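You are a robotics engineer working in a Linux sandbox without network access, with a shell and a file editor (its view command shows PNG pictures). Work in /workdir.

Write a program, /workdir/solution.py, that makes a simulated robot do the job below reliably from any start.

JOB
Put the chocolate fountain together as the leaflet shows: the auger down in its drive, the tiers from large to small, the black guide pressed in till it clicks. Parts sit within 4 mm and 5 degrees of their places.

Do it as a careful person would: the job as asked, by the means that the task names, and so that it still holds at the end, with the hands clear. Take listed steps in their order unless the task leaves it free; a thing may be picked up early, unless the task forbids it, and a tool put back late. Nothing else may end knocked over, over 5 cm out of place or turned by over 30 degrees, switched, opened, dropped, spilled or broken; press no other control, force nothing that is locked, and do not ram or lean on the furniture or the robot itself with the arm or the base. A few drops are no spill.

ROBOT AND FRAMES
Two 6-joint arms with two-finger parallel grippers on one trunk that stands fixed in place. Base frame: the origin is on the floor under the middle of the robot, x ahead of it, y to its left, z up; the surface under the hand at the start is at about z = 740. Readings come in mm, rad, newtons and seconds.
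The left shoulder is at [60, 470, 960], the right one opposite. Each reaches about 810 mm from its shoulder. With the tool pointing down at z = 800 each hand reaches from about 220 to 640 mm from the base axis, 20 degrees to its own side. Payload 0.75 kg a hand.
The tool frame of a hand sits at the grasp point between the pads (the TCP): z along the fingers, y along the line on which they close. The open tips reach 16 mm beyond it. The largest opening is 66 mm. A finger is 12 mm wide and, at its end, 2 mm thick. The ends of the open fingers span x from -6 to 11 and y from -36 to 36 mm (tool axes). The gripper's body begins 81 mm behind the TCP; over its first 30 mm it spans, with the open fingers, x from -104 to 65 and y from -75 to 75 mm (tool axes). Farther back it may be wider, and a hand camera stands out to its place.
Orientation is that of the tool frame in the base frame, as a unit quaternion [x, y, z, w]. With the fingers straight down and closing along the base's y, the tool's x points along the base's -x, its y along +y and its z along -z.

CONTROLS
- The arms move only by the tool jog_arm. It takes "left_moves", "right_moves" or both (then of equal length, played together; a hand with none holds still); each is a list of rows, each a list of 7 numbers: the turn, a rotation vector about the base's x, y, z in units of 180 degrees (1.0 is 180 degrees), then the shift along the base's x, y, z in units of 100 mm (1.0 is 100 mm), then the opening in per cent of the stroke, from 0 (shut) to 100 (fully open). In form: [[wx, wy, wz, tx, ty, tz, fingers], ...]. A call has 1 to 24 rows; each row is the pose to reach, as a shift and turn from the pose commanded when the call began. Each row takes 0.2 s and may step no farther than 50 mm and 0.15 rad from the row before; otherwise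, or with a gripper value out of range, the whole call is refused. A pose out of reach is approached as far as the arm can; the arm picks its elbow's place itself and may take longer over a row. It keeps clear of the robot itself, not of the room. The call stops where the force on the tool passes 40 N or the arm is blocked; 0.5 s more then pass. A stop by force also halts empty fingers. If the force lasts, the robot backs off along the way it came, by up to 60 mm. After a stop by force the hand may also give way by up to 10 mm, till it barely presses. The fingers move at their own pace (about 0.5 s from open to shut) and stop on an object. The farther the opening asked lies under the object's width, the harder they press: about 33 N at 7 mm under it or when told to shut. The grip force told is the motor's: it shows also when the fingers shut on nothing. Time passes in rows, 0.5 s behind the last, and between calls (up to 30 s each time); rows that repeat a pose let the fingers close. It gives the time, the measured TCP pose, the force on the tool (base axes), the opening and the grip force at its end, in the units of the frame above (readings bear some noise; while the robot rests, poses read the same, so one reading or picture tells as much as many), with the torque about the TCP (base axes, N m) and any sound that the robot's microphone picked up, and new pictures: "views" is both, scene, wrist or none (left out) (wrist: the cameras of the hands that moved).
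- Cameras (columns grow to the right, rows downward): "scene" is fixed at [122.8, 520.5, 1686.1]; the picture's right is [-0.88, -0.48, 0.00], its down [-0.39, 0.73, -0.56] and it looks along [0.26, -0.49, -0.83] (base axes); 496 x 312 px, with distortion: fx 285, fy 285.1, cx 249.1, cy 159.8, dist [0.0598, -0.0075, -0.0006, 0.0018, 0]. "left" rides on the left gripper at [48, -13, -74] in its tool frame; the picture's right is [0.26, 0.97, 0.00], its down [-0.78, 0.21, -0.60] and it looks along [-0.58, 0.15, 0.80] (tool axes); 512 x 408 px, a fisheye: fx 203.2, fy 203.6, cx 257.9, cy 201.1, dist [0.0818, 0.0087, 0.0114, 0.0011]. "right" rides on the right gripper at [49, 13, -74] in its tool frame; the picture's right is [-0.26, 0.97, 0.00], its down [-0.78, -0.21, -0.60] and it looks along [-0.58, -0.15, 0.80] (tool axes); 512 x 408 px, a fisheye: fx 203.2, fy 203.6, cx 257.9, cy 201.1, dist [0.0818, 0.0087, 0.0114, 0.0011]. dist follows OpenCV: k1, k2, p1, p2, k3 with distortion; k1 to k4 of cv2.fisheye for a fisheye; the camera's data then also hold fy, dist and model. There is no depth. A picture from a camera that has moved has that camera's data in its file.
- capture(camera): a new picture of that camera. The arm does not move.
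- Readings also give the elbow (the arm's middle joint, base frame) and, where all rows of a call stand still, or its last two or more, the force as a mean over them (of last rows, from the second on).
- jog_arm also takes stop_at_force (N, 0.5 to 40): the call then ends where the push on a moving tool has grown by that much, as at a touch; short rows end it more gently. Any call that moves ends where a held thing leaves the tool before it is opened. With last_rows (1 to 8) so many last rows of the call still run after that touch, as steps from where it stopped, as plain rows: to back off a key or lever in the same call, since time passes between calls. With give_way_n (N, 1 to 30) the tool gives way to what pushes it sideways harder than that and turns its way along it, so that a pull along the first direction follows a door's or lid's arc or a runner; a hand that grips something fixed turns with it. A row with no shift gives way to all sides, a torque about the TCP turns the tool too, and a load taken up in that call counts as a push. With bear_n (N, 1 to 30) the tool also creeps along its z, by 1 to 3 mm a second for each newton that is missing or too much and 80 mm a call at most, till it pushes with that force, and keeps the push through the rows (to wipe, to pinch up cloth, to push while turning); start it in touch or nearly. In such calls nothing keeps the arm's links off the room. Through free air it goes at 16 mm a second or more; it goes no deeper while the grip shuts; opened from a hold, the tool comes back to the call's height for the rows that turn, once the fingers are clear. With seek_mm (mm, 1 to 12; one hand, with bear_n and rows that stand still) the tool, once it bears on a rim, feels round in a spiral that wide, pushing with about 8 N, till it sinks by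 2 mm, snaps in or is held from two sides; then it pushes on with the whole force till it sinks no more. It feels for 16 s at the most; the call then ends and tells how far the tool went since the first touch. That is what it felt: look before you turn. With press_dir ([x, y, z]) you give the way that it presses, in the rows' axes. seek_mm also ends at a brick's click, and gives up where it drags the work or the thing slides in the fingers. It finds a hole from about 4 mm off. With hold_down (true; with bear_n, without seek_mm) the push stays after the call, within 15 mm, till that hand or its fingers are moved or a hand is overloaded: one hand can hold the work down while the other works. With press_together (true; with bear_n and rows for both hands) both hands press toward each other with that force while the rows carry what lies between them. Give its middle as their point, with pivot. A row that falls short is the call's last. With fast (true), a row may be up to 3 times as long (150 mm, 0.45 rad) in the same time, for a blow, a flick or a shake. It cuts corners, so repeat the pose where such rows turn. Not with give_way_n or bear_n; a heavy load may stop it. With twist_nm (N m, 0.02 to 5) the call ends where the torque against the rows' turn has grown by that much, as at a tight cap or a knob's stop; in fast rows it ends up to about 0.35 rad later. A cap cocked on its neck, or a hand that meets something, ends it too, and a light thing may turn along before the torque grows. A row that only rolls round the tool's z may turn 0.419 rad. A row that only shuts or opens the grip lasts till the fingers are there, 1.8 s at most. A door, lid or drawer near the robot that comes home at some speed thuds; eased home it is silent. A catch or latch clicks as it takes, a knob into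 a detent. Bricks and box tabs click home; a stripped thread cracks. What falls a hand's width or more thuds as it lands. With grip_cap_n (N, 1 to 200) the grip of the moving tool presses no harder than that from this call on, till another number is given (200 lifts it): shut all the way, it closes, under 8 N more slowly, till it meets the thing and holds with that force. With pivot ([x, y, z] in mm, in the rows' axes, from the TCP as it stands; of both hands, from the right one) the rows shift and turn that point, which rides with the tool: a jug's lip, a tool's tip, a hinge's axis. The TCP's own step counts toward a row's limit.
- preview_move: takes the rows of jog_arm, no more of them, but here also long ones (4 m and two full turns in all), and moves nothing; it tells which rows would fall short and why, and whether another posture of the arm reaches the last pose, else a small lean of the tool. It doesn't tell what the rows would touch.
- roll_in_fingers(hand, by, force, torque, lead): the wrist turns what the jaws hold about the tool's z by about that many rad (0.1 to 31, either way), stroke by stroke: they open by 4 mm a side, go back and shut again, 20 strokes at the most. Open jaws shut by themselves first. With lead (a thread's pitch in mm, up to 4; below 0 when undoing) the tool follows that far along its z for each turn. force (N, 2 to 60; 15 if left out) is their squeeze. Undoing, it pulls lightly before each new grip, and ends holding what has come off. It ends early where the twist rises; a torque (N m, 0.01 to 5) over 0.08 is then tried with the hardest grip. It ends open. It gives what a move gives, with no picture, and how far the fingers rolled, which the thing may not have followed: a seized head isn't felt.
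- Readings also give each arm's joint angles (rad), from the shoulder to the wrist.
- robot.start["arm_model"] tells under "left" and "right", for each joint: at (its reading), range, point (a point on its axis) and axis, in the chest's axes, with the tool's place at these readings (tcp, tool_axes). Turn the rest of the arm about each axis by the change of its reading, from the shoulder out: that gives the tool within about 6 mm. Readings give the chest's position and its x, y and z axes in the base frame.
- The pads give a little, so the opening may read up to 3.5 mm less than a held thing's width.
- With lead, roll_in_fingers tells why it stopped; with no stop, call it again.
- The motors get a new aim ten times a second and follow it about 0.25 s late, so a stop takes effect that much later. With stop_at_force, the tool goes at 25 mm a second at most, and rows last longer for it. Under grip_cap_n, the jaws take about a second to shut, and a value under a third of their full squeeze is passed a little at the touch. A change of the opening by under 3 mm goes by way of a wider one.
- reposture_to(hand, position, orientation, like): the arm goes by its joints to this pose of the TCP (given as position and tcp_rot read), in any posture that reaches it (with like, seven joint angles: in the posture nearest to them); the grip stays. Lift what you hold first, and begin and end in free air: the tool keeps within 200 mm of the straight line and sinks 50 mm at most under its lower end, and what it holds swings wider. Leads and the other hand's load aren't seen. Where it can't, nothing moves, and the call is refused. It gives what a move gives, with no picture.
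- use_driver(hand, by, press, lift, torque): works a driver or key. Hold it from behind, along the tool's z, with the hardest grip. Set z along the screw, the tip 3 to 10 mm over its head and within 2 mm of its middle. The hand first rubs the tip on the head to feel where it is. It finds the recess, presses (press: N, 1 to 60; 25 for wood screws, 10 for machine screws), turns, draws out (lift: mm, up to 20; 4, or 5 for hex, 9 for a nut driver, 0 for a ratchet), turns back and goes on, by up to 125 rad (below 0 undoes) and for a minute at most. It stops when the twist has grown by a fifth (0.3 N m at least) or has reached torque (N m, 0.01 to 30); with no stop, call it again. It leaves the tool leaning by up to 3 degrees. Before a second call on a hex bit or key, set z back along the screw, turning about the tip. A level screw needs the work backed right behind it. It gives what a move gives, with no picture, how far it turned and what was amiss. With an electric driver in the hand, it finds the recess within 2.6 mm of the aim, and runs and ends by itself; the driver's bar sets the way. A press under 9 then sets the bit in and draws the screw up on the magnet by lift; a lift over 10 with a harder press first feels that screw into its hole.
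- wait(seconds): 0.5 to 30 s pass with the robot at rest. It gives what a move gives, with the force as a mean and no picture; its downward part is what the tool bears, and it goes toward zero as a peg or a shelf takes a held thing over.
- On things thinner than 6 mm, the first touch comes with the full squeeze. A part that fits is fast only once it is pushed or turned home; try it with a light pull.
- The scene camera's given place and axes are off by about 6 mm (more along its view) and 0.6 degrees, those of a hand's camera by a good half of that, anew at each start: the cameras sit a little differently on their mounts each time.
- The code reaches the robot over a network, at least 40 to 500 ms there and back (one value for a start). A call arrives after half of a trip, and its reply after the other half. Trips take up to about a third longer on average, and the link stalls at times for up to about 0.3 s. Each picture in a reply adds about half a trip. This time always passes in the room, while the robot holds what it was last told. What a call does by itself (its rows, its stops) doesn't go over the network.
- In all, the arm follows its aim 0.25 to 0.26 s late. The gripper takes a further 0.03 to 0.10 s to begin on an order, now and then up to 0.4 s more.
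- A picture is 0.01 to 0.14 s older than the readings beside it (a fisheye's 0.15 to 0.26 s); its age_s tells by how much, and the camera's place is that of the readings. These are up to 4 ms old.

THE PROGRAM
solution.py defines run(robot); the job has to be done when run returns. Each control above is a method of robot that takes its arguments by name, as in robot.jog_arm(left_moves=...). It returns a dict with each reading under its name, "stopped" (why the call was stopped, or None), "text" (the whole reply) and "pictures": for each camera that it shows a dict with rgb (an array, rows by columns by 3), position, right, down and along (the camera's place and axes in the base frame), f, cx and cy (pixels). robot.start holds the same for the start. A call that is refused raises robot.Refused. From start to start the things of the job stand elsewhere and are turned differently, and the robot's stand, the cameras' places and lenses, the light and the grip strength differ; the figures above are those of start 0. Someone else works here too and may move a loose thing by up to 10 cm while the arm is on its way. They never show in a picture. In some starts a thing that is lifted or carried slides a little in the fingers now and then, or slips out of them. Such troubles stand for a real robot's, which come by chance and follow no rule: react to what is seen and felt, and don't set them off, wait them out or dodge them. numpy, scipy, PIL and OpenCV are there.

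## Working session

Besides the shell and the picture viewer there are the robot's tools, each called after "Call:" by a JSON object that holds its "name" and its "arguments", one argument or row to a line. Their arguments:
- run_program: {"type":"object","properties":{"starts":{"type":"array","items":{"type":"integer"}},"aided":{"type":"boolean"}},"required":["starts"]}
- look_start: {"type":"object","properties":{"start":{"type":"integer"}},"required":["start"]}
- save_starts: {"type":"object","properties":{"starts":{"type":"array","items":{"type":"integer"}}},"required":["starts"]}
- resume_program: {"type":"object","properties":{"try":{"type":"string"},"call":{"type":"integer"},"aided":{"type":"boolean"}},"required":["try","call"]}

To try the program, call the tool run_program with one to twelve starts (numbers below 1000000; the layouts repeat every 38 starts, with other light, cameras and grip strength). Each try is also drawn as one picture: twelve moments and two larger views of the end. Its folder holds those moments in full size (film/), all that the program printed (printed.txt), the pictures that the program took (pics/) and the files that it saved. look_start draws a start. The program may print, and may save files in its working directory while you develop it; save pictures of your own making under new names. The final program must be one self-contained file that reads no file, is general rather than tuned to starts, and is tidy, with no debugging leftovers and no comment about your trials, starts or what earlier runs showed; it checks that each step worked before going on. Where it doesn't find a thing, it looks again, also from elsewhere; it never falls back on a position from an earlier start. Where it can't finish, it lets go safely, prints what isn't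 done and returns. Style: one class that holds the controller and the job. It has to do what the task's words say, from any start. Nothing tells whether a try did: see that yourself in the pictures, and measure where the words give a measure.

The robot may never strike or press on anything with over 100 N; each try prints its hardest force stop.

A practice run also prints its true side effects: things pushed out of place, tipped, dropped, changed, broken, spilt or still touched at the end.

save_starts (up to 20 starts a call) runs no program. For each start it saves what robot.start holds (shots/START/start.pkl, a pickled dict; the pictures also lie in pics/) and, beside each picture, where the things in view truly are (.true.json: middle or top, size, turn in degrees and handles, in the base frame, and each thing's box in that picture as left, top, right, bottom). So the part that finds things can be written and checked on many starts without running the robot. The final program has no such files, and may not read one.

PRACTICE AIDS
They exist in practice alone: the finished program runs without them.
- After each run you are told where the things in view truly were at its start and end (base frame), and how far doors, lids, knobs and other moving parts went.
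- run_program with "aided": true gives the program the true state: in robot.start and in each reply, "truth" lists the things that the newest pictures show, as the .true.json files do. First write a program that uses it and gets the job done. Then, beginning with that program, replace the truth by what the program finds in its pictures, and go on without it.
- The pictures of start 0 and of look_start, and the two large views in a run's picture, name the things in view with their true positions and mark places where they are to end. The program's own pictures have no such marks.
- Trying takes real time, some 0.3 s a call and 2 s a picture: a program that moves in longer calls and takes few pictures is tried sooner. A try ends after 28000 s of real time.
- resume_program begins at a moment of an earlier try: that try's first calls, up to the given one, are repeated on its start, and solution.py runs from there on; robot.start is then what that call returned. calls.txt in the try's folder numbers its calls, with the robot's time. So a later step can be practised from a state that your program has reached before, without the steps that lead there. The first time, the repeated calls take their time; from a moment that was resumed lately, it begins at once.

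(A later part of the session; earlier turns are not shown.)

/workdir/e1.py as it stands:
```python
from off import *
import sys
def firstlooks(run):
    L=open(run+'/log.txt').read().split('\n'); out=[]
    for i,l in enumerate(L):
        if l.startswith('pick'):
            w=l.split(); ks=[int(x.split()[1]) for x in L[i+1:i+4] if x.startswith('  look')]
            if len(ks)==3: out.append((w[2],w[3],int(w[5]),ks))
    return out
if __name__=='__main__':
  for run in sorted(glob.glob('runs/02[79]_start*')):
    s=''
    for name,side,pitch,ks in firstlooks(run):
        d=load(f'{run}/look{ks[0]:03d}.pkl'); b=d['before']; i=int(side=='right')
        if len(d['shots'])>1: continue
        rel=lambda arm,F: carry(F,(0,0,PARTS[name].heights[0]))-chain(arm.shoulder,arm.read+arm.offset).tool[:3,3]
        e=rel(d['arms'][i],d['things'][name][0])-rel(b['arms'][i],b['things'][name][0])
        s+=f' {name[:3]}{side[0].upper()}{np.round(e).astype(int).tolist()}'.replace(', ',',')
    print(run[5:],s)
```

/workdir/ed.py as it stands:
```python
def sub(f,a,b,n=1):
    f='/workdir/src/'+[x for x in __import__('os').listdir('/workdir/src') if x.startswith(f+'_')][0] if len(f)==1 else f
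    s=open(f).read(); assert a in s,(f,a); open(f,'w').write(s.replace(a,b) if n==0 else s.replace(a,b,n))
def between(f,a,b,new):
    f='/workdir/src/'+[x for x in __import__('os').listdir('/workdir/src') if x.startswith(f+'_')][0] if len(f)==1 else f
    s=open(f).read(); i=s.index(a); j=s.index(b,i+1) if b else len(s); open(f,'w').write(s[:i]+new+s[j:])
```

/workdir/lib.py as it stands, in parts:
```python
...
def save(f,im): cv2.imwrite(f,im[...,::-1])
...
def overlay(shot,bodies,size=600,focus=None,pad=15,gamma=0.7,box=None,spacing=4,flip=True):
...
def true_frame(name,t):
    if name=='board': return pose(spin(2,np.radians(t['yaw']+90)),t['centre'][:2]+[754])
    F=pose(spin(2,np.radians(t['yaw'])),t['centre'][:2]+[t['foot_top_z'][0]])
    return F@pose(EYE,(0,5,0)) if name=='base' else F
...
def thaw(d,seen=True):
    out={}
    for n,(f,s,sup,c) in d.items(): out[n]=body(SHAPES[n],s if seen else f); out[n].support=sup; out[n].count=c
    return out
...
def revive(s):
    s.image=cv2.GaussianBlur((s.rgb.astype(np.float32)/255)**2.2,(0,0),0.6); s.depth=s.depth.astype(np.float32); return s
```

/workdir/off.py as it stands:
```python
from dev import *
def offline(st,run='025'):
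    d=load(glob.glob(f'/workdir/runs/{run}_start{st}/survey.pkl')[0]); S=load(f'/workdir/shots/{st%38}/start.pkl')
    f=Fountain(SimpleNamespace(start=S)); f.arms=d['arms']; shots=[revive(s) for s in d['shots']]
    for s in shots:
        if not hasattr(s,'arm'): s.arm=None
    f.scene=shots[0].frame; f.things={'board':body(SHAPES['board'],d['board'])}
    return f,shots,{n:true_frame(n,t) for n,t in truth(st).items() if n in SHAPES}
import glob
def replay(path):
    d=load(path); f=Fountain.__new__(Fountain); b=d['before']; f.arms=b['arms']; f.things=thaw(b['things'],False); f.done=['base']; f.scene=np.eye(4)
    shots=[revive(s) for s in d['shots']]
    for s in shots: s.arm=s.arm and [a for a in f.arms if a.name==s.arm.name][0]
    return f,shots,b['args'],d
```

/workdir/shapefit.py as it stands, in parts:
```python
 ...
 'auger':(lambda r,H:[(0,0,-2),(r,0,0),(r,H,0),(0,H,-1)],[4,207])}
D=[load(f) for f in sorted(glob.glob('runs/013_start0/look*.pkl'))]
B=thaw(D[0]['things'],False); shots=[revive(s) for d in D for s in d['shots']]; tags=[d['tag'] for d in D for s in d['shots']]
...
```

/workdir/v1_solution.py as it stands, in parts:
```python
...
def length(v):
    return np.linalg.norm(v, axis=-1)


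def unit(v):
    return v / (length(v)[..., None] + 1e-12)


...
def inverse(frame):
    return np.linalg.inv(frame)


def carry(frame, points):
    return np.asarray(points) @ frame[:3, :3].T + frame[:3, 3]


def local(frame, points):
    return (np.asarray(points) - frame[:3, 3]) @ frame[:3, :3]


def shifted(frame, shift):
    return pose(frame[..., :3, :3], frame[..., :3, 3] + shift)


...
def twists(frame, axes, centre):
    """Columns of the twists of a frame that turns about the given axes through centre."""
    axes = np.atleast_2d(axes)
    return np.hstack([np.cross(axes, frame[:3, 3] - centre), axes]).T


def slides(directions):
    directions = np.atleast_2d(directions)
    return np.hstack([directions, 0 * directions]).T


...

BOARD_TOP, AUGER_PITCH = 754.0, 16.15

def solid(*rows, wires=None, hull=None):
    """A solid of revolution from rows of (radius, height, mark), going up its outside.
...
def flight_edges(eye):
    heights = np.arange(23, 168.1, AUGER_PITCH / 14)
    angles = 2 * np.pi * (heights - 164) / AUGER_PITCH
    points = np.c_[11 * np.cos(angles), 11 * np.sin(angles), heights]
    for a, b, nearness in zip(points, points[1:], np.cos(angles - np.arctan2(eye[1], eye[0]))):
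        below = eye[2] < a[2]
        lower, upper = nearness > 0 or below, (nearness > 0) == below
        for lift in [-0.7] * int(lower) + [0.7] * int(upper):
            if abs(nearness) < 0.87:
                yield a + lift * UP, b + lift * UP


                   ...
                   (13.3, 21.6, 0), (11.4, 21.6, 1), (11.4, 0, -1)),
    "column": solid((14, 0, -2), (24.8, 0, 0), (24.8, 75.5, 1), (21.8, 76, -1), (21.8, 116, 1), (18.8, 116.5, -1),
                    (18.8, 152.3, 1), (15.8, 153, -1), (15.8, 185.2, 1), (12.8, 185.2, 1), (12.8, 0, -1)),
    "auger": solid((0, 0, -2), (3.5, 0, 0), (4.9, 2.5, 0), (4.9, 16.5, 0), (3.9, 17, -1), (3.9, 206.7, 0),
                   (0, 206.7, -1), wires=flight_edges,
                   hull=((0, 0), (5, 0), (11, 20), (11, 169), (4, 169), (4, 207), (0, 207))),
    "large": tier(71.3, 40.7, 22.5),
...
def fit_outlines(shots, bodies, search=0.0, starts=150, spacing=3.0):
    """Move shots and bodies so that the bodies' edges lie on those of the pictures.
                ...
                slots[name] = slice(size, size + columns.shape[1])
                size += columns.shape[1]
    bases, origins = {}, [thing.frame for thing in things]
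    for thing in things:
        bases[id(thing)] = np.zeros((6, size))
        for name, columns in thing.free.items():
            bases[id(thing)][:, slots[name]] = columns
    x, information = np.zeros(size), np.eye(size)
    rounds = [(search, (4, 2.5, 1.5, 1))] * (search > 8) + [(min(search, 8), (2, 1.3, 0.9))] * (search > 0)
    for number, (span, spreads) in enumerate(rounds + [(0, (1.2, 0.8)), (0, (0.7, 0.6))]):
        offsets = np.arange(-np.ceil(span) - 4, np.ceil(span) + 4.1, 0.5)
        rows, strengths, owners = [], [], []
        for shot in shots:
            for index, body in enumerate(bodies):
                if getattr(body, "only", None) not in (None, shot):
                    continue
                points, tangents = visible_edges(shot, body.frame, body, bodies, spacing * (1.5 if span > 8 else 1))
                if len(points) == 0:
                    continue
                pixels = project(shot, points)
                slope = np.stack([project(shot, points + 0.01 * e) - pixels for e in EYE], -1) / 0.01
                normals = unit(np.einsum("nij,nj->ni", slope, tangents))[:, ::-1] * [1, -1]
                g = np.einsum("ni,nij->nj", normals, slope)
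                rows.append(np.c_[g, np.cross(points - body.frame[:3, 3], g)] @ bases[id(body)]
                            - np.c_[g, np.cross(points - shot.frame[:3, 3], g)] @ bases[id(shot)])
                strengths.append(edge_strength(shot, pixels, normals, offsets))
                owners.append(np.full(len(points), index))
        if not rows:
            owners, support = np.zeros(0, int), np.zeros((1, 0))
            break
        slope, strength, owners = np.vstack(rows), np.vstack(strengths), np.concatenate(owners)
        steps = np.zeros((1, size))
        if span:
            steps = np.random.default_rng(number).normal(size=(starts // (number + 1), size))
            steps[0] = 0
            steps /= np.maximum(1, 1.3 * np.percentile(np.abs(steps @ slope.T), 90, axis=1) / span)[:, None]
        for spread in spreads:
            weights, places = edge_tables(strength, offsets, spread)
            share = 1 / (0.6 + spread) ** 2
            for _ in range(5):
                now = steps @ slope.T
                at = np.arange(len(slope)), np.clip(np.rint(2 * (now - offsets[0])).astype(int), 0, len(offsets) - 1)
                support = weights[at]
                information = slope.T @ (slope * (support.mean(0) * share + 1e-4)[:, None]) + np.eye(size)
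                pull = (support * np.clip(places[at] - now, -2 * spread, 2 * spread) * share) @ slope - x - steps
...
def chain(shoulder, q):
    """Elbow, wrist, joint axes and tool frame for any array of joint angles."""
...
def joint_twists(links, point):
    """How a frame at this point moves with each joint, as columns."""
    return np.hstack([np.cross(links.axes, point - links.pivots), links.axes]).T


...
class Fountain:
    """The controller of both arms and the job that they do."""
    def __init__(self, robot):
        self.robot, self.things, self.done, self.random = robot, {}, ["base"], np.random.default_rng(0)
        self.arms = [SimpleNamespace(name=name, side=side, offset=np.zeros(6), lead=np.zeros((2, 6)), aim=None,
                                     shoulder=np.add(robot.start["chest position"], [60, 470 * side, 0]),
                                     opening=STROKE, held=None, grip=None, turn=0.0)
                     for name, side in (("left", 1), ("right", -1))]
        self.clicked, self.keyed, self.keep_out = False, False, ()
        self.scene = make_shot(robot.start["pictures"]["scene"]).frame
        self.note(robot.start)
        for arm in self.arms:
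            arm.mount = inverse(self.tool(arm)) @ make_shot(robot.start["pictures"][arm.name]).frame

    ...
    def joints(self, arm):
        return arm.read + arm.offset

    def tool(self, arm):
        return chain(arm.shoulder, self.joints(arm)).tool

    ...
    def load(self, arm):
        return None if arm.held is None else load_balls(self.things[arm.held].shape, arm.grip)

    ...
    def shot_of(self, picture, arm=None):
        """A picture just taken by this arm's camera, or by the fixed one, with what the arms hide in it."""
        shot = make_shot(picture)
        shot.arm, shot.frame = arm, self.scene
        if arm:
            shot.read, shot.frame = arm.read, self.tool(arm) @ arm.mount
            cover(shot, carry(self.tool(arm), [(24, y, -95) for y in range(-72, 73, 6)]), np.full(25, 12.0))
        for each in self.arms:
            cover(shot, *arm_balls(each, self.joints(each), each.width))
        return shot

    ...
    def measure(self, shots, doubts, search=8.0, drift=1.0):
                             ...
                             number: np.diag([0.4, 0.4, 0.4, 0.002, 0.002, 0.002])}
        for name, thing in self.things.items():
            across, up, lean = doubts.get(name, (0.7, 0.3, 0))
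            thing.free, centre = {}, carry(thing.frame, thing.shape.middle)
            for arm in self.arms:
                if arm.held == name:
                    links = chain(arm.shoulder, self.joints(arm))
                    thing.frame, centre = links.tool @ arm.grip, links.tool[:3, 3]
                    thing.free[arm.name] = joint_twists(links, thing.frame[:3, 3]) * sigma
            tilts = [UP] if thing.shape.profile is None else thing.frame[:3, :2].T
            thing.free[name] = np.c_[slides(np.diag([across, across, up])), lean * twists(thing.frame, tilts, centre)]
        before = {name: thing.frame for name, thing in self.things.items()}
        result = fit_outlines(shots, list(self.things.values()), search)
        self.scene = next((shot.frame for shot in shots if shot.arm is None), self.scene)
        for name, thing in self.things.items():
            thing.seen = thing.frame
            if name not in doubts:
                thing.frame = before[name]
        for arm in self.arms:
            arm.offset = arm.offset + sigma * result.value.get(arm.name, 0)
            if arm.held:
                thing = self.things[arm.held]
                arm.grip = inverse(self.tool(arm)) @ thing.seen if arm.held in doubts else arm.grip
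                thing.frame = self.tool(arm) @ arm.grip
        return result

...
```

```bash
cd /workdir && cat > seq.py <<'E'
from off import *
from e1 import firstlooks
import sys
class Base(Fountain): pass
class Moved(Fountain):
    floor=.25
    def measure(s,shots,doubts,search=8.0,drift=1.0):
        global JOINT_DOUBT
        s.scale={}
        for a in s.arms:
            if any(x.arm is a for x in shots):
                s.scale[a.name]=np.clip(length((a.read-getattr(a,'looked',9))*LEVERS)/150,s.floor,1); a.looked=a.read
        return Fountain.measure(s,shots,doubts,search,drift)
def measure(self, shots, doubts, search=8.0, drift=1.0):
        sig={a.name:self.sigma(a,shots) for a in self.arms}
        for number, shot in enumerate(shots):
            links = chain(shot.arm.shoulder, shot.read + shot.arm.offset)
            shot.frame = links.tool @ shot.arm.mount
            shot.free = {shot.arm.name: joint_twists(links, shot.frame[:3, 3]) @ sig[shot.arm.name], number: np.diag([0.4, 0.4, 0.4, 0.002, 0.002, 0.002])}
        for name, thing in self.things.items():
            across, up, lean = doubts.get(name, (0.7, 0.3, 0))
            thing.free, centre = {}, carry(thing.frame, thing.shape.middle)
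            for arm in self.arms:
                if arm.held == name:
                    links = chain(arm.shoulder, self.joints(arm))
                    thing.frame, centre = links.tool @ arm.grip, links.tool[:3, 3]
                    thing.free[arm.name] = joint_twists(links, thing.frame[:3, 3]) @ sig[arm.name]
            tilts = [UP] if thing.shape.profile is None else thing.frame[:3, :2].T
            thing.free[name] = np.c_[slides(np.diag([across, across, up])), lean * twists(thing.frame, tilts, centre)]
        before = {name: thing.frame for name, thing in self.things.items()}
        result = fit_outlines(shots, list(self.things.values()), search)
        for name, thing in self.things.items():
            thing.seen = thing.frame
            if name not in doubts: thing.frame = before[name]
        for arm in self.arms:
            if arm.name in result.value:
                arm.offset = arm.offset + sig[arm.name] @ result.value[arm.name]
                arm.cov=sig[arm.name]@result.spread[arm.name]@sig[arm.name].T; arm.looked=arm.read
            if arm.held:
                thing = self.things[arm.held]
                arm.grip = inverse(self.tool(arm)) @ thing.seen if arm.held in doubts else arm.grip
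                thing.frame = self.tool(arm) @ arm.grip
def moved(a): return length((a.read-getattr(a,'looked',9))*LEVERS)
SIG={'A':lambda s,a,sh:np.diag(JOINT_DOUBT),
     'D':lambda s,a,sh:np.diag(JOINT_DOUBT)*np.clip(moved(a)/150,.25,1),
     'H':lambda s,a,sh:np.diag(JOINT_DOUBT)*np.clip(moved(a)/300,.15,.5),
     'K':lambda s,a,sh:np.linalg.cholesky(getattr(a,'cov',np.diag(JOINT_DOUBT**2)/4)+np.diag(JOINT_DOUBT*np.clip(moved(a)/600,.1,.3))**2),
     }
def sequence(run,var,meas=measure):
    F=type('F',(Fountain,),dict(sigma=SIG[var],measure=meas)); f=None; prev=None; res=dict(pick=[],fit=[],off=[])
    firsts={ks[0]:(n,side) for n,side,p,ks in firstlooks(run)}
    for k,path in enumerate(sorted(glob.glob(run+'/look*.pkl'))):
        d=load(path); b=d['before']
        if b is None or 'board' in d['tag'] or any(s.arm is None for s in d['shots']):
            if f is not None: break
            continue
        if f is None:
            f=F.__new__(F); f.arms=copy.deepcopy(b['arms']); f.things=thaw(b['things'],False); start=[a.offset for a in f.arms]
        else:
            for i,(a,r) in enumerate(zip(f.arms,b['arms'])):
                if r.held and (a.held!=r.held): a.grip=r.grip
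                a.held=r.held; a.read=r.read; a.width=r.width
            for n,t in f.things.items():
                R=b['things'][n][0]
                if np.abs(R-prev['things'][n][0]).max()>1e-6 and all(a.held!=n for a in f.arms):
                    on=PARTS[n].on if n in PARTS else 'board'
                    if length((R-b['things'][on][0])[:2,3])>20: on='board'
                    t.frame=f.things[on].frame@inverse(b['things'][on][0])@R
        shots=[revive(s) for s in d['shots']]
        for s in shots: s.arm=[a for a in f.arms if a.name==s.arm.name][0]
        doubts,a,kw=b['args']; name=list(doubts)[0]
        rel=lambda arm: carry(f.things[name].frame,(0,0,PARTS[name].heights[0]))-f.tool(arm)[:3,3]
        e0=rel(shots[0].arm); f.measure(shots,doubts,*a,**kw)
        if k in firsts and len(shots)==1: res['pick'].append((name,k,rel(shots[0].arm)-e0))
        if len(doubts)==2 and name!='guide':
            on=PARTS[name].on; T=d['truth']
            c=lambda n: carry(f.things[n].frame,SHAPES[n].middle); t=lambda n: carry(true_frame(n,T[n]),SHAPES[n].middle) if n=='base' else np.array(T[n]['centre'])
            res['fit'].append((name,k,c(name)-c(on)-t(name)+t(on),f.things[name].support))
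        res['off'].append(np.r_[f.arms[0].offset-start[0],f.arms[1].offset-start[1]])
        prev=d
    return res
def report(R):
    P=[p for r in R.values() for p in r['pick']]; Fi=[p for r in R.values() for p in r['fit']]
    E=np.array([p[2] for p in P]); print(' pick rms',np.sqrt((E**2).mean(0)).round(2).tolist(),'max',np.abs(E).max(0).round(1).tolist(),'drift',np.degrees(np.sqrt(np.mean([r['off'][-1]**2 for r in R.values()],0))).round(2).tolist())
    for n in PARTS:
        E=np.array([p[2] for p in Fi if p[0]==n])
        if len(E): h=length(E[:,:2]); print(f'  {n:7s} n={len(E)} xy rms {np.sqrt((h**2).mean()):.2f} p90 {np.percentile(h,90):.1f} max {h.max():.1f} z {E[:,2].mean():.1f}+-{E[:,2].std():.1f} sup {np.mean([p[3] for p in Fi if p[0]==n]):.3f}')
RUNS=sorted(glob.glob('/workdir/runs/027_start*'))+[f'/workdir/runs/029_start{s}' for s in (13,51,89,127)]
if __name__=='__main__':
    for var in sys.argv[1]:
        R={r:sequence(r,var) for r in RUNS}; pickle.dump(R,open(f'/tmp/seq_{var}.pkl','wb')); print(var); report(R); sys.stdout.flush()
E
export OMP_NUM_THREADS=1 OPENBLAS_NUM_THREADS=1; time (python seq.py AH > /tmp/s1.txt 2>&1 & python seq.py DK > /tmp/s2.txt 2>&1; wait); cat /tmp/s1.txt /tmp/s2.txt
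```

```text
A
 pick rms [1.97, 1.51, 1.6] max [7.7, 4.0, 5.1] drift [0.2, 0.3, 0.57, 0.46, 0.46, 0.49, 0.15, 0.29, 0.45, 0.44, 0.43, 0.39]
  basin   n=46 xy rms 1.68 p90 2.5 max 5.1 z 0.6+-0.7 sup 0.641
  column  n=49 xy rms 0.99 p90 1.5 max 2.4 z -1.4+-0.5 sup 0.756
  auger   n=151 xy rms 6.67 p90 11.3 max 12.7 z 0.3+-0.8 sup 0.716
  large   n=42 xy rms 1.65 p90 2.0 max 6.4 z 0.2+-0.6 sup 0.733
  middle  n=36 xy rms 0.88 p90 1.1 max 2.3 z -0.1+-0.5 sup 0.762
  small   n=24 xy rms 0.67 p90 0.9 max 1.1 z 0.2+-0.5 sup 0.779
  crown   n=24 xy rms 0.66 p90 1.0 max 1.5 z -0.3+-0.5 sup 0.779
H
 pick rms [1.51, 1.15, 1.35] max [8.0, 3.6, 6.3] drift [0.13, 0.23, 0.29, 0.16, 0.34, 0.26, 0.11, 0.14, 0.26, 0.21, 0.27, 0.16]
  basin   n=46 xy rms 1.78 p90 3.0 max 4.5 z 0.6+-0.5 sup 0.639
  column  n=49 xy rms 0.99 p90 1.4 max 2.6 z -1.4+-0.5 sup 0.755
  auger   n=151 xy rms 3.71 p90 6.7 max 7.8 z -0.0+-0.7 sup 0.716
  large   n=42 xy rms 1.51 p90 2.3 max 4.6 z 0.2+-0.6 sup 0.732
  middle  n=36 xy rms 0.76 p90 1.0 max 2.1 z -0.2+-0.4 sup 0.761
  small   n=24 xy rms 0.68 p90 0.9 max 1.2 z 0.2+-0.5 sup 0.779
  crown   n=24 xy rms 0.66 p90 1.1 max 1.5 z -0.2+-0.5 sup 0.779
D
 pick rms [1.73, 1.19, 1.61] max [7.6, 3.5, 7.4] drift [0.16, 0.29, 0.41, 0.25, 0.44, 0.34, 0.12, 0.2, 0.36, 0.3, 0.34, 0.22]
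  basin   n=46 xy rms 1.64 p90 2.7 max 3.5 z 0.6+-0.5 sup 0.642
  column  n=49 xy rms 0.99 p90 1.6 max 2.4 z -1.4+-0.5 sup 0.755
  auger   n=151 xy rms 4.84 p90 8.6 max 9.9 z 0.0+-0.7 sup 0.715
  large   n=42 xy rms 1.60 p90 2.1 max 5.9 z 0.2+-0.6 sup 0.733
  middle  n=36 xy rms 0.76 p90 1.1 max 1.8 z -0.2+-0.4 sup 0.762
  small   n=24 xy rms 0.69 p90 0.9 max 1.3 z 0.2+-0.5 sup 0.779
  crown   n=24 xy rms 0.67 p90 1.1 max 1.5 z -0.2+-0.5 sup 0.779
K
 pick rms [1.53, 1.11, 1.18] max [7.3, 4.1, 5.2] drift [0.16, 0.28, 0.41, 0.26, 0.41, 0.3, 0.12, 0.16, 0.33, 0.25, 0.3, 0.19]
  basin   n=46 xy rms 1.83 p90 3.1 max 4.4 z 0.6+-0.5 sup 0.642
  column  n=49 xy rms 0.99 p90 1.6 max 2.2 z -1.3+-0.5 sup 0.755
  auger   n=151 xy rms 5.03 p90 8.9 max 10.4 z 0.1+-0.6 sup 0.717
  large   n=42 xy rms 1.38 p90 2.0 max 4.1 z 0.2+-0.6 sup 0.732
  middle  n=36 xy rms 0.78 p90 1.0 max 2.2 z -0.1+-0.4 sup 0.761
  small   n=24 xy rms 0.68 p90 0.9 max 1.3 z 0.2+-0.5 sup 0.779
  crown   n=24 xy rms 0.66 p90 1.1 max 1.5 z -0.2+-0.5 sup 0.778
real	6m6.946s
user	11m59.116s
sys	0m5.302s
```

```bash
cd /workdir && python - <<'E'
from seq import *
for v in 'AH':
  R=load(f'/tmp/seq_{v}.pkl'); print(v)
  for run,r in R.items():
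    s=''
    for n,k,e,sup in [p for p in r['fit'] if p[0]=='auger'][:9]:
        d=load(f'{run}/look{k:03d}.pkl'); w=[x for x in d['shots'] if not x.arm.held][0]; ray=d['things']['column'][0][:3,3]+185*UP-w.frame[:3,3]
        u=unit(ray[:2]); s=s or f'dist {length(ray):.0f} dip {np.degrees(np.arcsin(-unit(ray)[2])):.0f}:'
        s+=f' {e[:2]@u:.0f}/{np.cross(u,e[:2]):.0f}'
    print(run[-7:],s)
R=load('/tmp/seq_H.pkl')
for n in ('basin','large'):
  for run,r in R.items(): print(n,run[-7:],[p[2][:2].round(1).tolist() for p in r['fit'] if p[0]==n])
E
```

```text
A
start28 dist 142 dip 29: 1/-0 2/-0 3/-0 3/0 0/-0 -0/0 -0/1
start29 dist 176 dip 26: 3/1 2/1 3/1 -0/0 -0/1
start30 dist 243 dip 20: 2/1 4/1 5/0 0/1 -0/1 -1/-1
start31 dist 206 dip 27: 4/-0 3/-1 3/-0 0/1 -0/1 0/-1
start32 dist 166 dip 27: 4/1 3/0 4/1 -0/0 -1/-1 0/1
start33 dist 170 dip 28: 2/1 4/1 4/1 -0/-2 1/-0 -0/1
start35 dist 142 dip 28: 3/0 3/1 3/-0 0/-1 -0/0
start36 
start37 dist 155 dip 34: -0/1 1/1 1/0 -0/0 0/-1
start42 dist 155 dip 39: -0/-0 0/0 1/1 -0/-0 1/-0
start54 dist 142 dip 28: 2/0 3/-0 3/0 -1/0 -1/2
start57 dist 142 dip 28: 1/-0 1/-0 2/0 -0/-0 1/-0
start13 
start51 dist 289 dip 6: 1/0 3/0 5/0 1/0 -1/-0
start89 dist 288 dip 6: 0/0 2/0 2/0 4/1 1/1 0/1 -0/-1
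tart127 dist 290 dip 7: 2/1 4/1 5/1 8/1 7/1 8/-0 8/1 7/1 8/1
H
start28 dist 142 dip 29: 0/-0 1/-0 2/-0 2/0 1/-0 0/0 -0/1
start29 dist 176 dip 26: 3/1 2/1 3/1 -0/0 -0/1
start30 dist 243 dip 20: 1/1 2/1 3/1 1/0 0/2 -1/-0
start31 dist 206 dip 27: 3/-0 3/-1 3/-0 1/1 -0/0 0/-2
start32 dist 166 dip 27: 2/1 2/0 3/1 -0/0 -0/-1 0/1
start33 dist 170 dip 28: 2/1 3/1 3/1 -0/-1 1/0 -0/1
start35 dist 142 dip 28: 2/0 2/0 2/-0 1/-1 -0/-0
start36 
start37 dist 155 dip 34: -0/1 1/2 1/1 -0/0 0/-1
start42 dist 155 dip 39: 1/-0 1/-0 2/0 -0/-0 1/-0
start54 dist 142 dip 28: 3/0 3/-0 3/0 -1/-0 -1/1
start57 dist 142 dip 28: 1/-0 1/-0 2/0 -0/-1 1/0
start13 
start51 dist 289 dip 6: -0/-0 0/0 1/0 1/0 -1/0
start89 dist 288 dip 6: -1/-0 -1/0 -1/1 -1/1 -1/1 -1/1 -0/-2
tart127 dist 290 dip 7: 1/1 2/1 3/1 3/1 1/1 1/-0 0/1 -1/1 -1/1
basin start28 [[-1.2, 1.2], [-1.0, 0.8], [-1.7, 4.1]]
basin start29 [[-1.1, -0.4], [-0.6, -0.4], [-0.8, -0.8]]
basin start30 [[-1.2, -0.4], [-1.5, -0.6], [-2.8, 1.4]]
basin start31 [[-0.3, -0.9], [-0.9, -1.1], [-0.4, 1.5]]
basin start32 [[0.1, 0.5], [0.1, 0.1], [-0.1, -0.2]]
basin start33 [[0.3, 0.6], [0.7, 0.6], [0.8, 0.5]]
basin start35 [[-0.6, -0.2], [-0.4, 0.1], [-0.8, 1.8]]
basin start36 []
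basin start37 [[-0.6, 0.5], [0.4, 0.1], [0.6, 2.8], [0.6, 3.0]]
basin start42 [[-1.1, 0.4], [-0.4, 0.3], [-0.4, 3.3]]
basin start54 [[-0.3, -0.1], [0.5, 0.4], [-1.4, 1.5]]
basin start57 [[-1.2, -0.0], [-0.5, 0.6], [0.3, 1.6]]
basin start13 [[-2.4, 0.0], [-1.8, 0.5], [-2.9, -0.8]]
basin start51 [[-1.3, -0.0], [-1.4, 0.6], [-1.1, 1.9]]
basin start89 [[-1.2, -0.2], [-1.2, 0.4], [-1.9, 2.1]]
basin tart127 [[-1.8, -0.0], [-1.3, 0.2], [-1.9, 2.4]]
large start28 [[-0.2, -2.3], [0.7, -0.4], [0.3, 0.7], [1.1, 0.1]]
large start29 [[-1.0, 1.2], [-0.5, 1.5], [0.1, -0.5], [1.3, -0.6]]
large start30 [[-0.3, -0.7], [-0.7, 0.0], [0.0, -0.4], [1.0, -0.4]]
large start31 [[0.7, 1.2], [0.9, 1.2], [0.4, 0.1], [-0.3, 0.9]]
large start32 [[1.6, -0.3], [2.1, -1.4], [0.5, 0.2], [-0.2, 0.9], [0.6, -0.3]]
large start33 []
large start35 [[0.2, -0.5], [0.6, -0.2], [-0.2, -0.0], [0.1, 1.0]]
large start36 []
large start37 [[0.6, 0.7], [0.4, -0.7], [0.2, -0.4], [1.1, 0.2]]
large start42 [[-1.4, -1.2], [0.1, -0.8], [0.8, -1.0], [0.0, -0.4]]
large start54 [[0.0, -1.8], [1.2, -1.7], [0.2, 0.3], [1.1, -0.4]]
large start57 [[2.2, -4.0], [1.5, -3.3], [1.5, -2.6], [0.4, -0.2], [-0.2, -0.2]]
large start13 []
large start51 []
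large start89 []
large tart127 []<stdin>:9: DeprecationWarning: Arrays of 2-dimensional vectors are deprecated. Use arrays of 3-dimensional vectors instead. (deprecated in NumPy 2.0)
```

```bash
cd /workdir && cat > e2.py <<'E'
from seq import *
import lib
R=load('/tmp/seq_H.pkl'); D=[]
for run,r in R.items():
    for n,k,e,sup in [p for p in r['fit'] if p[0]=='auger'][:2]:
        if '029' not in run: D.append(load(f'{run}/look{k:03d}.pkl'))
def trial(pitch=16.15,rad=11,half=.7,shaft=3.9,lo=23,hi=168.1,show=False,depth=0):
    def fl(eye):
        heights = np.arange(lo, hi, pitch / 14); angles = 2 * np.pi * (heights - 164) / pitch
        points = np.c_[rad * np.cos(angles), rad * np.sin(angles), heights]
        for a, b, nearness in zip(points, points[1:], np.cos(angles - np.arctan2(eye[1], eye[0]))):
            below = eye[2] < a[2]; lower, upper = nearness > 0 or below, (nearness > 0) == below
            for lift in [-half] * int(lower) + [half] * int(upper):
                if abs(nearness) < 0.87: yield a + lift * UP, b + lift * UP
    sh=solid((0, 0, -2), (3.5, 0, 0), (4.9, 2.5, 0), (4.9, 16.5, 0), (shaft, 17, -1), (shaft, 206.7, 0),(0, 206.7, -1), wires=fl)
    sup=[];dd=[];ims=[]
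    for d in D:
        B=thaw(d['things']); T=d['truth']; w=revive(copy.copy([x for x in d['shots'] if not x.arm.held][0])); A=B['auger']; A.shape=sh
        c=lambda n: carry(B[n].frame,SHAPES[n].middle); A.frame=shifted(A.frame,np.array(T['auger']['centre'])-T['column']['centre']-c('auger')+c('column')); c0=c('auger')
        ray=unit(c0-w.frame[:3,3]); side=unit(np.cross(ray,UP))
        w.free={'c':np.diag([3,3,3,.02,.02,.02])}
        A.free={'a':np.c_[slides([1.5*side,2*np.cross(ray,side),ray*depth]),twists(A.frame,[.01*EYE[0],.01*EYE[1],.2*UP],c0)]}
        fit_outlines([w],[A,B['column'],B['basin']],2.5,30); sup.append(A.support); dd.append((c('auger')-c0)@ray)
        if show and len(ims)<3: ims.append(overlay(w,[A,B['column']],1000,focus=[0],spacing=3))
    if show: save('v/a.png',np.hstack(ims[::2]))
    return round(np.mean(sup),4),round(np.mean(dd),2),round(np.std(dd),2)
if __name__=='__main__':
  for p in (15.6,15.8,16,16.15,16.3): print(p,trial(p),trial(p,depth=8))
  for r in (10.4,10.7,11.3): print('rad',r,trial(16,r),trial(16,r,depth=8))
  for h in (.4,1): print('half',h,trial(16,half=h),trial(16,half=h,depth=8))
  for h in (3.6,4.2): print('shaft',h,trial(16,shaft=h),trial(16,shaft=h,depth=8))
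  trial(16,show=True)
E
time python e2.py
```

```text
15.6 (np.float64(0.6423), np.float64(0.0), np.float64(0.02)) (np.float64(0.6462), np.float64(-1.19), np.float64(1.76))
15.8 (np.float64(0.6779), np.float64(0.01), np.float64(0.02)) (np.float64(0.6793), np.float64(0.95), np.float64(1.37))
16 (np.float64(0.6909), np.float64(0.0), np.float64(0.0)) (np.float64(0.6963), np.float64(1.95), np.float64(1.18))
16.15 (np.float64(0.6842), np.float64(0.0), np.float64(0.01)) (np.float64(0.7), np.float64(2.91), np.float64(1.28))
16.3 (np.float64(0.662), np.float64(-0.0), np.float64(0.01)) (np.float64(0.6876), np.float64(3.95), np.float64(1.73))
rad 10.4 (np.float64(0.6704), np.float64(-0.0), np.float64(0.01)) (np.float64(0.6738), np.float64(1.5), np.float64(1.17))
rad 10.7 (np.float64(0.6911), np.float64(-0.01), np.float64(0.01)) (np.float64(0.6946), np.float64(1.73), np.float64(1.11))
rad 11.3 (np.float64(0.674), np.float64(0.0), np.float64(0.0)) (np.float64(0.6813), np.float64(2.22), np.float64(1.14))
half 0.4 (np.float64(0.683), np.float64(-0.0), np.float64(0.0)) (np.float64(0.6928), np.float64(2.22), np.float64(1.28))
half 1 (np.float64(0.6789), np.float64(0.0), np.float64(0.0)) (np.float64(0.683), np.float64(1.86), np.float64(0.93))
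shaft 3.6 (np.float64(0.6664), np.float64(0.01), np.float64(0.01)) (np.float64(0.6719), np.float64(1.64), np.float64(1.15))
shaft 4.2 (np.float64(0.6657), np.float64(-0.0), np.float64(0.0)) (np.float64(0.6752), np.float64(2.32), np.float64(1.12))
real	0m26.182s
user	0m26.174s
sys	0m0.220s
```

View /workdir/v/a.png

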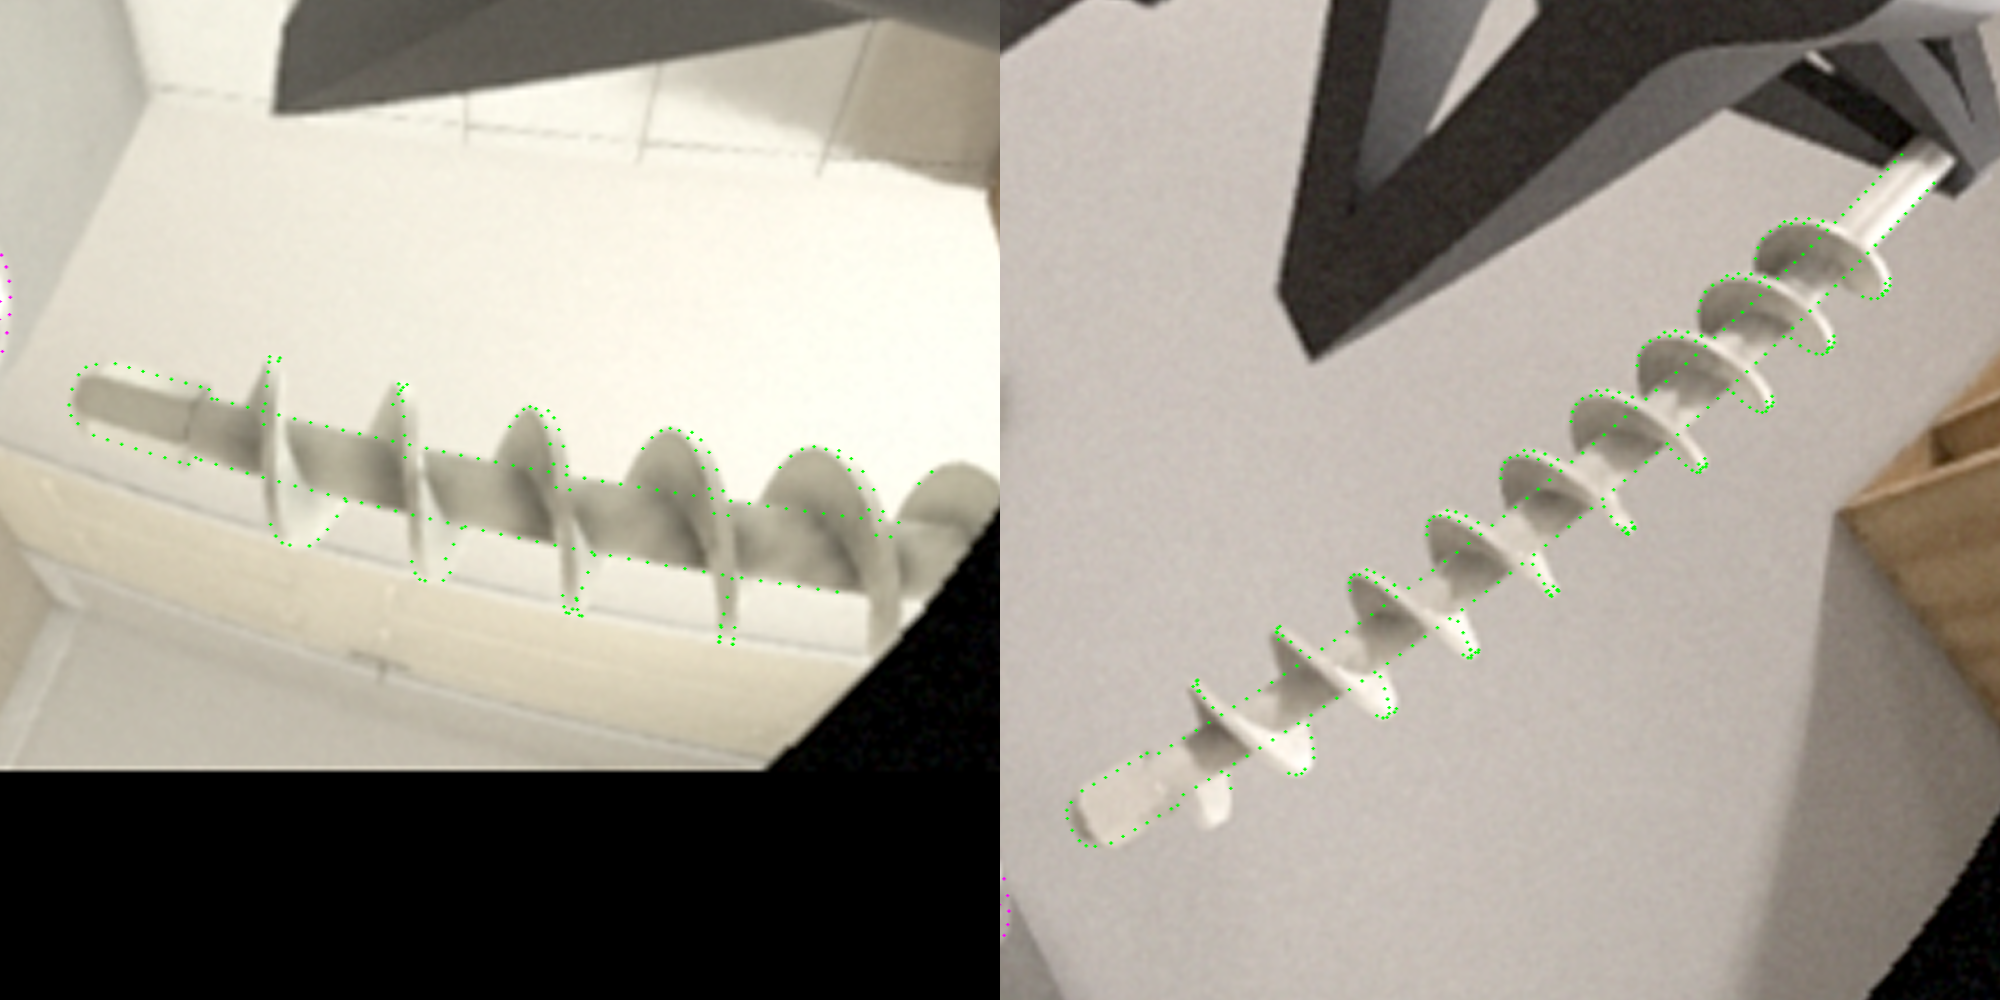

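```bash
cd /workdir && cat > e3.py <<'E'
from e2 import *
def grow(name,dr,dz=0,sc=1):
    s=SHAPES[name]; o=getattr(s,'orig',None)
    if o is None: o=s.orig=s.profile.copy()
    s.profile=o*[sc,1]+(o[:,:1]>0)*[dr,0]+[0,dz]*(o[:,1:]>100)
for dr in (0,.1,.2,.3):
    grow('column',dr); print(dr,trial(16,10.9,lo=20,depth=8))
grow('column',.2)
for dr in (.4,.8):
    grow('basin',dr); print('basin',dr,trial(16,10.9,lo=20,depth=8))
grow('basin',0)
for lo,hi in ((18,168.1),(20,166),(20,170)): print(lo,hi,trial(16,10.9,lo=lo,hi=hi,depth=8))
E
time python e3.py
```

```text
0 (np.float64(0.7014), np.float64(1.68), np.float64(1.02))
0.1 (np.float64(0.7013), np.float64(1.44), np.float64(1.05))
0.2 (np.float64(0.7013), np.float64(1.2), np.float64(1.08))
0.3 (np.float64(0.701), np.float64(0.96), np.float64(1.09))
basin 0.4 (np.float64(0.7008), np.float64(0.65), np.float64(1.07))
basin 0.8 (np.float64(0.7002), np.float64(0.17), np.float64(1.15))
18 168.1 (np.float64(0.6993), np.float64(1.32), np.float64(1.16))
20 166 (np.float64(0.7019), np.float64(1.21), np.float64(1.09))
20 170 (np.float64(0.7013), np.float64(1.2), np.float64(1.08))
real	0m10.126s
user	0m10.147s
sys	0m0.144s
```

```bash
cd /workdir && python - <<'E'
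from ed import *
sub('b','754.0, 16.15','754.0, 16.0')
sub('b','np.arange(23, 168.1, AUGER_PITCH / 14)','np.arange(20, 168.1, AUGER_PITCH / 14)')
sub('b','np.c_[11 * np.cos(angles), 11 * np.sin(angles), heights]','np.c_[10.9 * np.cos(angles), 10.9 * np.sin(angles), heights]')
between('b','    "column": solid(','    "auger": solid','''    "column": solid((14, 0, -2), (24.9, 0, 0), (24.9, 75.5, 1), (21.9, 76, -1), (21.9, 116, 1), (18.9, 116.5, -1),
                    (18.9, 152.3, 1), (15.9, 153, -1), (15.9, 185.2, 1), (12.8, 185.2, 1), (12.8, 0, -1)),
''')
E
cat > e4.py <<'E'
from seq import *
ims=[]
for st in (13,51,89,127):
    run=f'/workdir/runs/029_start{st}'
    def meas(f,shots,doubts,*a,**k):
        b=f.things['auger'].frame; t=f.tool(shots[0].arm); measure(f,shots,doubts,*a,**k)
        if list(doubts)==['auger'] and len(ims)<3*((13,51,89,127).index(st)+1):
            A=f.things['auger']; print(st,'%.2f'%A.support,local(f.tool(shots[0].arm),carry(A.frame,201*UP))-local(t,carry(b,201*UP)),local(f.tool(shots[0].arm),carry(A.frame,201*UP))); ims.append(overlay(shots[0],[A],400,focus=[0],pad=25,spacing=6))
    sequence(run,'H',meas)
    while len(ims)%3: ims.append(0*ims[0])
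save('v/a.png',np.hstack([np.vstack(ims[k:k+3]) for k in range(0,12,3)]))
E
python e4.py
```

```text
13 0.60 [ 6.4  0.4 -0.8] [13.   1.1 68.7]
13 0.66 [ 0.1 -0.4 -1.2] [16.3 -1.3 32.7]
51 0.49 [0.3 4.9 2.1] [ 5.2  3.1 72.8]
51 0.37 [ 0.4 -1.6  2.9] [ 3.4 -1.6 33.3]
51 0.48 [-65.2  -0.5  -4.3] [ 5.3  0.8 -2.2]
89 0.55 [2.2 3.  1.4] [ 3.1  5.  75. ]
89 0.49 [-0.5  0.3  3.9] [ 1.7  1.2 38.6]
89 0.48 [-70.   -0.8  -4.3] [4.9 1.3 3.5]
127 0.70 [ 4.4 -1.6 -1.5] [ 3.3  0.3 70.2]
127 0.69 [ 0.  -0.4 -0.4] [ 3.4 -0.1 33.3]
127 0.72 [-69.   -0.9   0.8] [2.6 0.4 6.4]
```

View /workdir/v/a.png

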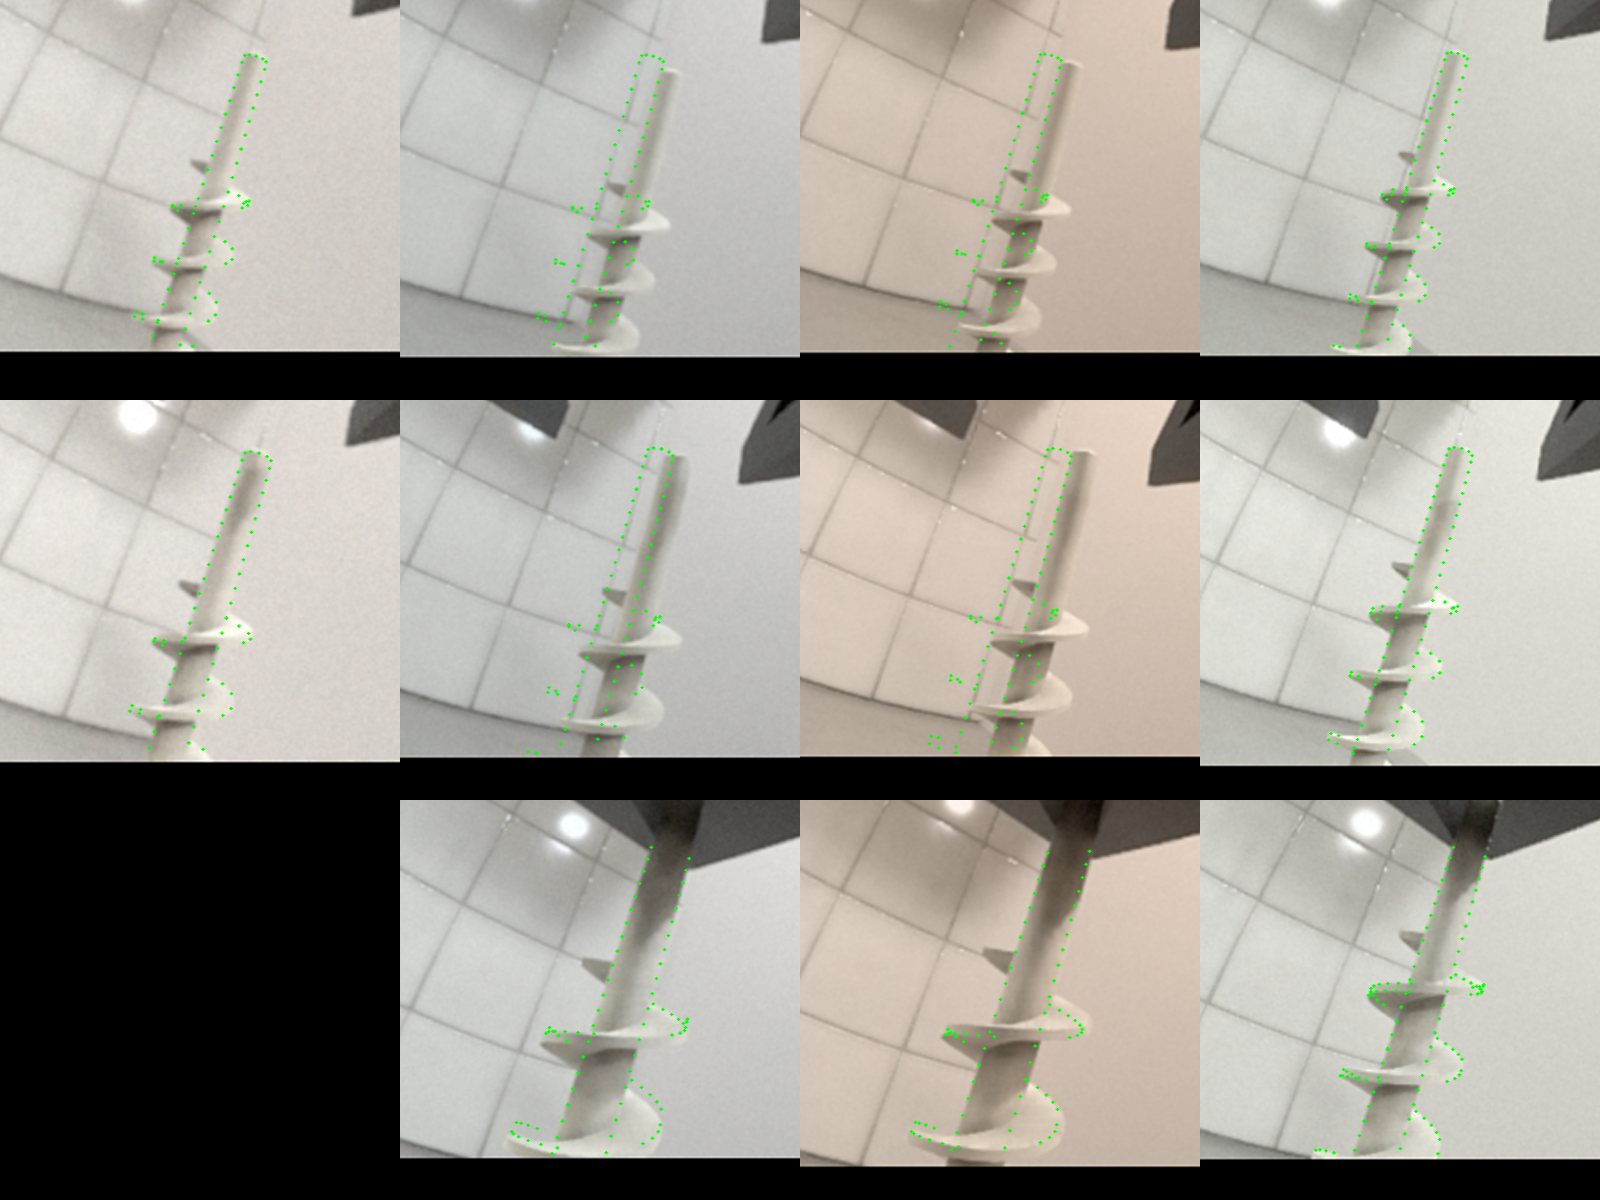

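```bash
cd /workdir && python - <<'E'
from ed import *
sub('b','np.arange(20, 168.1, AUGER_PITCH / 14)','np.arange(20, 172.1, AUGER_PITCH / 14)')
sub('b','(11, 169), (4, 169)','(11, 172), (4, 173)')
sub('c','''    rounds = [(search, (4, 2.5, 1.5, 1))] * (search > 8) + [(min(search, 8), (2, 1.3, 0.9))] * (search > 0)
''','''    rounds = [(search, (4, 2.5, 1.5, 1)), (search, (1.6, 1.2, 0.9))] * (search > 8)
    rounds += [(min(search, 6), (2, 1.3, 0.9))] * (search > 0)
''')
sub('c','''            steps = np.random.default_rng(number).normal(size=(starts // (number + 1), size))
            steps[0] = 0
            steps /= np.maximum(1, 1.3 * np.percentile(np.abs(steps @ slope.T), 90, axis=1) / span)[:, None]
''','''            steps = np.random.default_rng(number).normal(size=(starts if span > 8 else starts // 3, size))
            steps /= np.maximum(1, 1.3 * np.percentile(np.abs(steps @ slope.T), 90, axis=1) / span)[:, None]
            steps = np.vstack([0 * x, -x, steps - x * (span > 8)])
''')
sub('c','''                if getattr(body, "only", None) not in (None, shot):
                    continue
''','')
sub('f','''opening=STROKE, held=None, grip=None, turn=0.0)''','''opening=STROKE, held=None, grip=None, turn=0.0, looked=np.zeros(6), drift=0.5)''')
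sub('g','''            shot.read, shot.frame = arm.read, self.tool(arm) @ arm.mount
''','''            arm.drift = np.clip(length((arm.read - arm.looked) * LEVERS) / 300, 0.15, 0.5)
            arm.looked, shot.read, shot.frame = arm.read, arm.read, self.tool(arm) @ arm.mount
''')
between('g','    def measure(','        for name, thing in self.things.items():','''    def measure(self, shots, doubts, search=8.0, drift=None):
        """Fit the arms' joint offsets, and the things named in doubts (mm across, mm up, rad), to the shots.

        Unless `drift` says otherwise, an arm's offsets are doubted by how far it has moved since its last look.
        """
        sigma = {arm.name: JOINT_DOUBT * (drift or arm.drift) for arm in self.arms}
        for number, shot in enumerate(shots):
            shot.frame, shot.free = self.scene, {"scene": (drift or 1) * np.diag([1.5] * 3 + [0.002] * 3)}
            if shot.arm:
                links = chain(shot.arm.shoulder, shot.read + shot.arm.offset)
                shot.frame = links.tool @ shot.arm.mount
                shot.free = {shot.arm.name: joint_twists(links, shot.frame[:3, 3]) * sigma[shot.arm.name],
                             number: np.diag([0.4] * 3 + [0.002] * 3)}
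''')
sub('g','thing.frame[:3, 3]) * sigma\n','thing.frame[:3, 3]) * sigma[arm.name]\n')
sub('g','arm.offset + sigma * result','arm.offset + sigma[arm.name] * result')
sub('seq.py',"def moved(a)","""def real(f,shots,doubts,*a,**k):
    for x in shots: x.arm.drift=np.clip(moved(x.arm)/300,.15,.5); x.arm.looked=x.arm.read
    for x in f.arms: x.drift=getattr(x,'drift',.5)
    if len(doubts)==1 and not any(x.held for x in f.arms) and list(doubts.values())[0][1]==.3: doubts={n:(v[0],v[0]/3,v[2]) for n,v in doubts.items()}
    f.scene=np.eye(4); return Fountain.measure(f,shots,doubts,*a,**k)
def moved(a)""")
between('seq.py',"if __name__",None,"""if __name__=='__main__':
    from multiprocessing import Pool
    def one(r): return sequence(r,'H',real)
    R=dict(zip(RUNS,Pool(2).map(one,RUNS,1))); pickle.dump(R,open('/tmp/seq_R.pkl','wb')); report(R)
""")
sub('e4.py','measure(f,shots,doubts,*a,**k)','real(f,shots,doubts,*a,**k)')
E
export OMP_NUM_THREADS=1 OPENBLAS_NUM_THREADS=1; python e4.py; time python seq.py
```

```text
13 0.62 [ 6.6 -0.1 -2.7] [13.2  0.9 66.8]
13 0.64 [-0.2 -0.2  0.4] [16.3 -1.3 32.4]
51 0.46 [0.7 4.1 3.8] [ 5.7  3.3 74.6]
51 0.37 [ 0.1 -1.5  3.8] [ 3.6 -1.3 36.1]
51 0.43 [-65.4  -1.   -6.5] [ 5.4  0.9 -1.5]
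89 0.52 [2.2 3.  1.4] [ 3.2  5.  75. ]
89 0.47 [-0.7  0.3  3.7] [ 1.5  1.2 38.4]
89 0.51 [-70.8  -1.2  -5.9] [4.  0.9 1.8]
127 0.70 [ 4.6 -1.5 -1.6] [ 3.3  0.3 70.2]
127 0.68 [-0.1 -0.4 -0.5] [ 3.4 -0.1 33.2]
127 0.70 [-69.1  -1.    0.9] [2.6 0.4 6.5]
 pick rms [1.34, 1.14, 1.39] max [5.5, 3.6, 5.4] drift [0.12, 0.21, 0.28, 0.17, 0.31, 0.25, 0.11, 0.14, 0.26, 0.22, 0.28, 0.16]
  basin   n=46 xy rms 1.77 p90 2.9 max 4.7 z 0.7+-0.5 sup 0.641
  column  n=49 xy rms 1.12 p90 1.7 max 3.0 z -1.3+-0.5 sup 0.756
  auger   n=151 xy rms 2.79 p90 4.9 max 6.0 z -0.3+-0.9 sup 0.698
  large   n=42 xy rms 1.42 p90 2.1 max 4.4 z 0.2+-0.6 sup 0.733
  middle  n=36 xy rms 0.74 p90 1.0 max 1.9 z -0.1+-0.4 sup 0.762
  small   n=24 xy rms 0.69 p90 0.9 max 1.3 z 0.2+-0.5 sup 0.780
  crown   n=24 xy rms 0.68 p90 1.1 max 1.4 z -0.2+-0.5 sup 0.778
real	1m54.593s
user	3m20.576s
sys	0m2.571s
```

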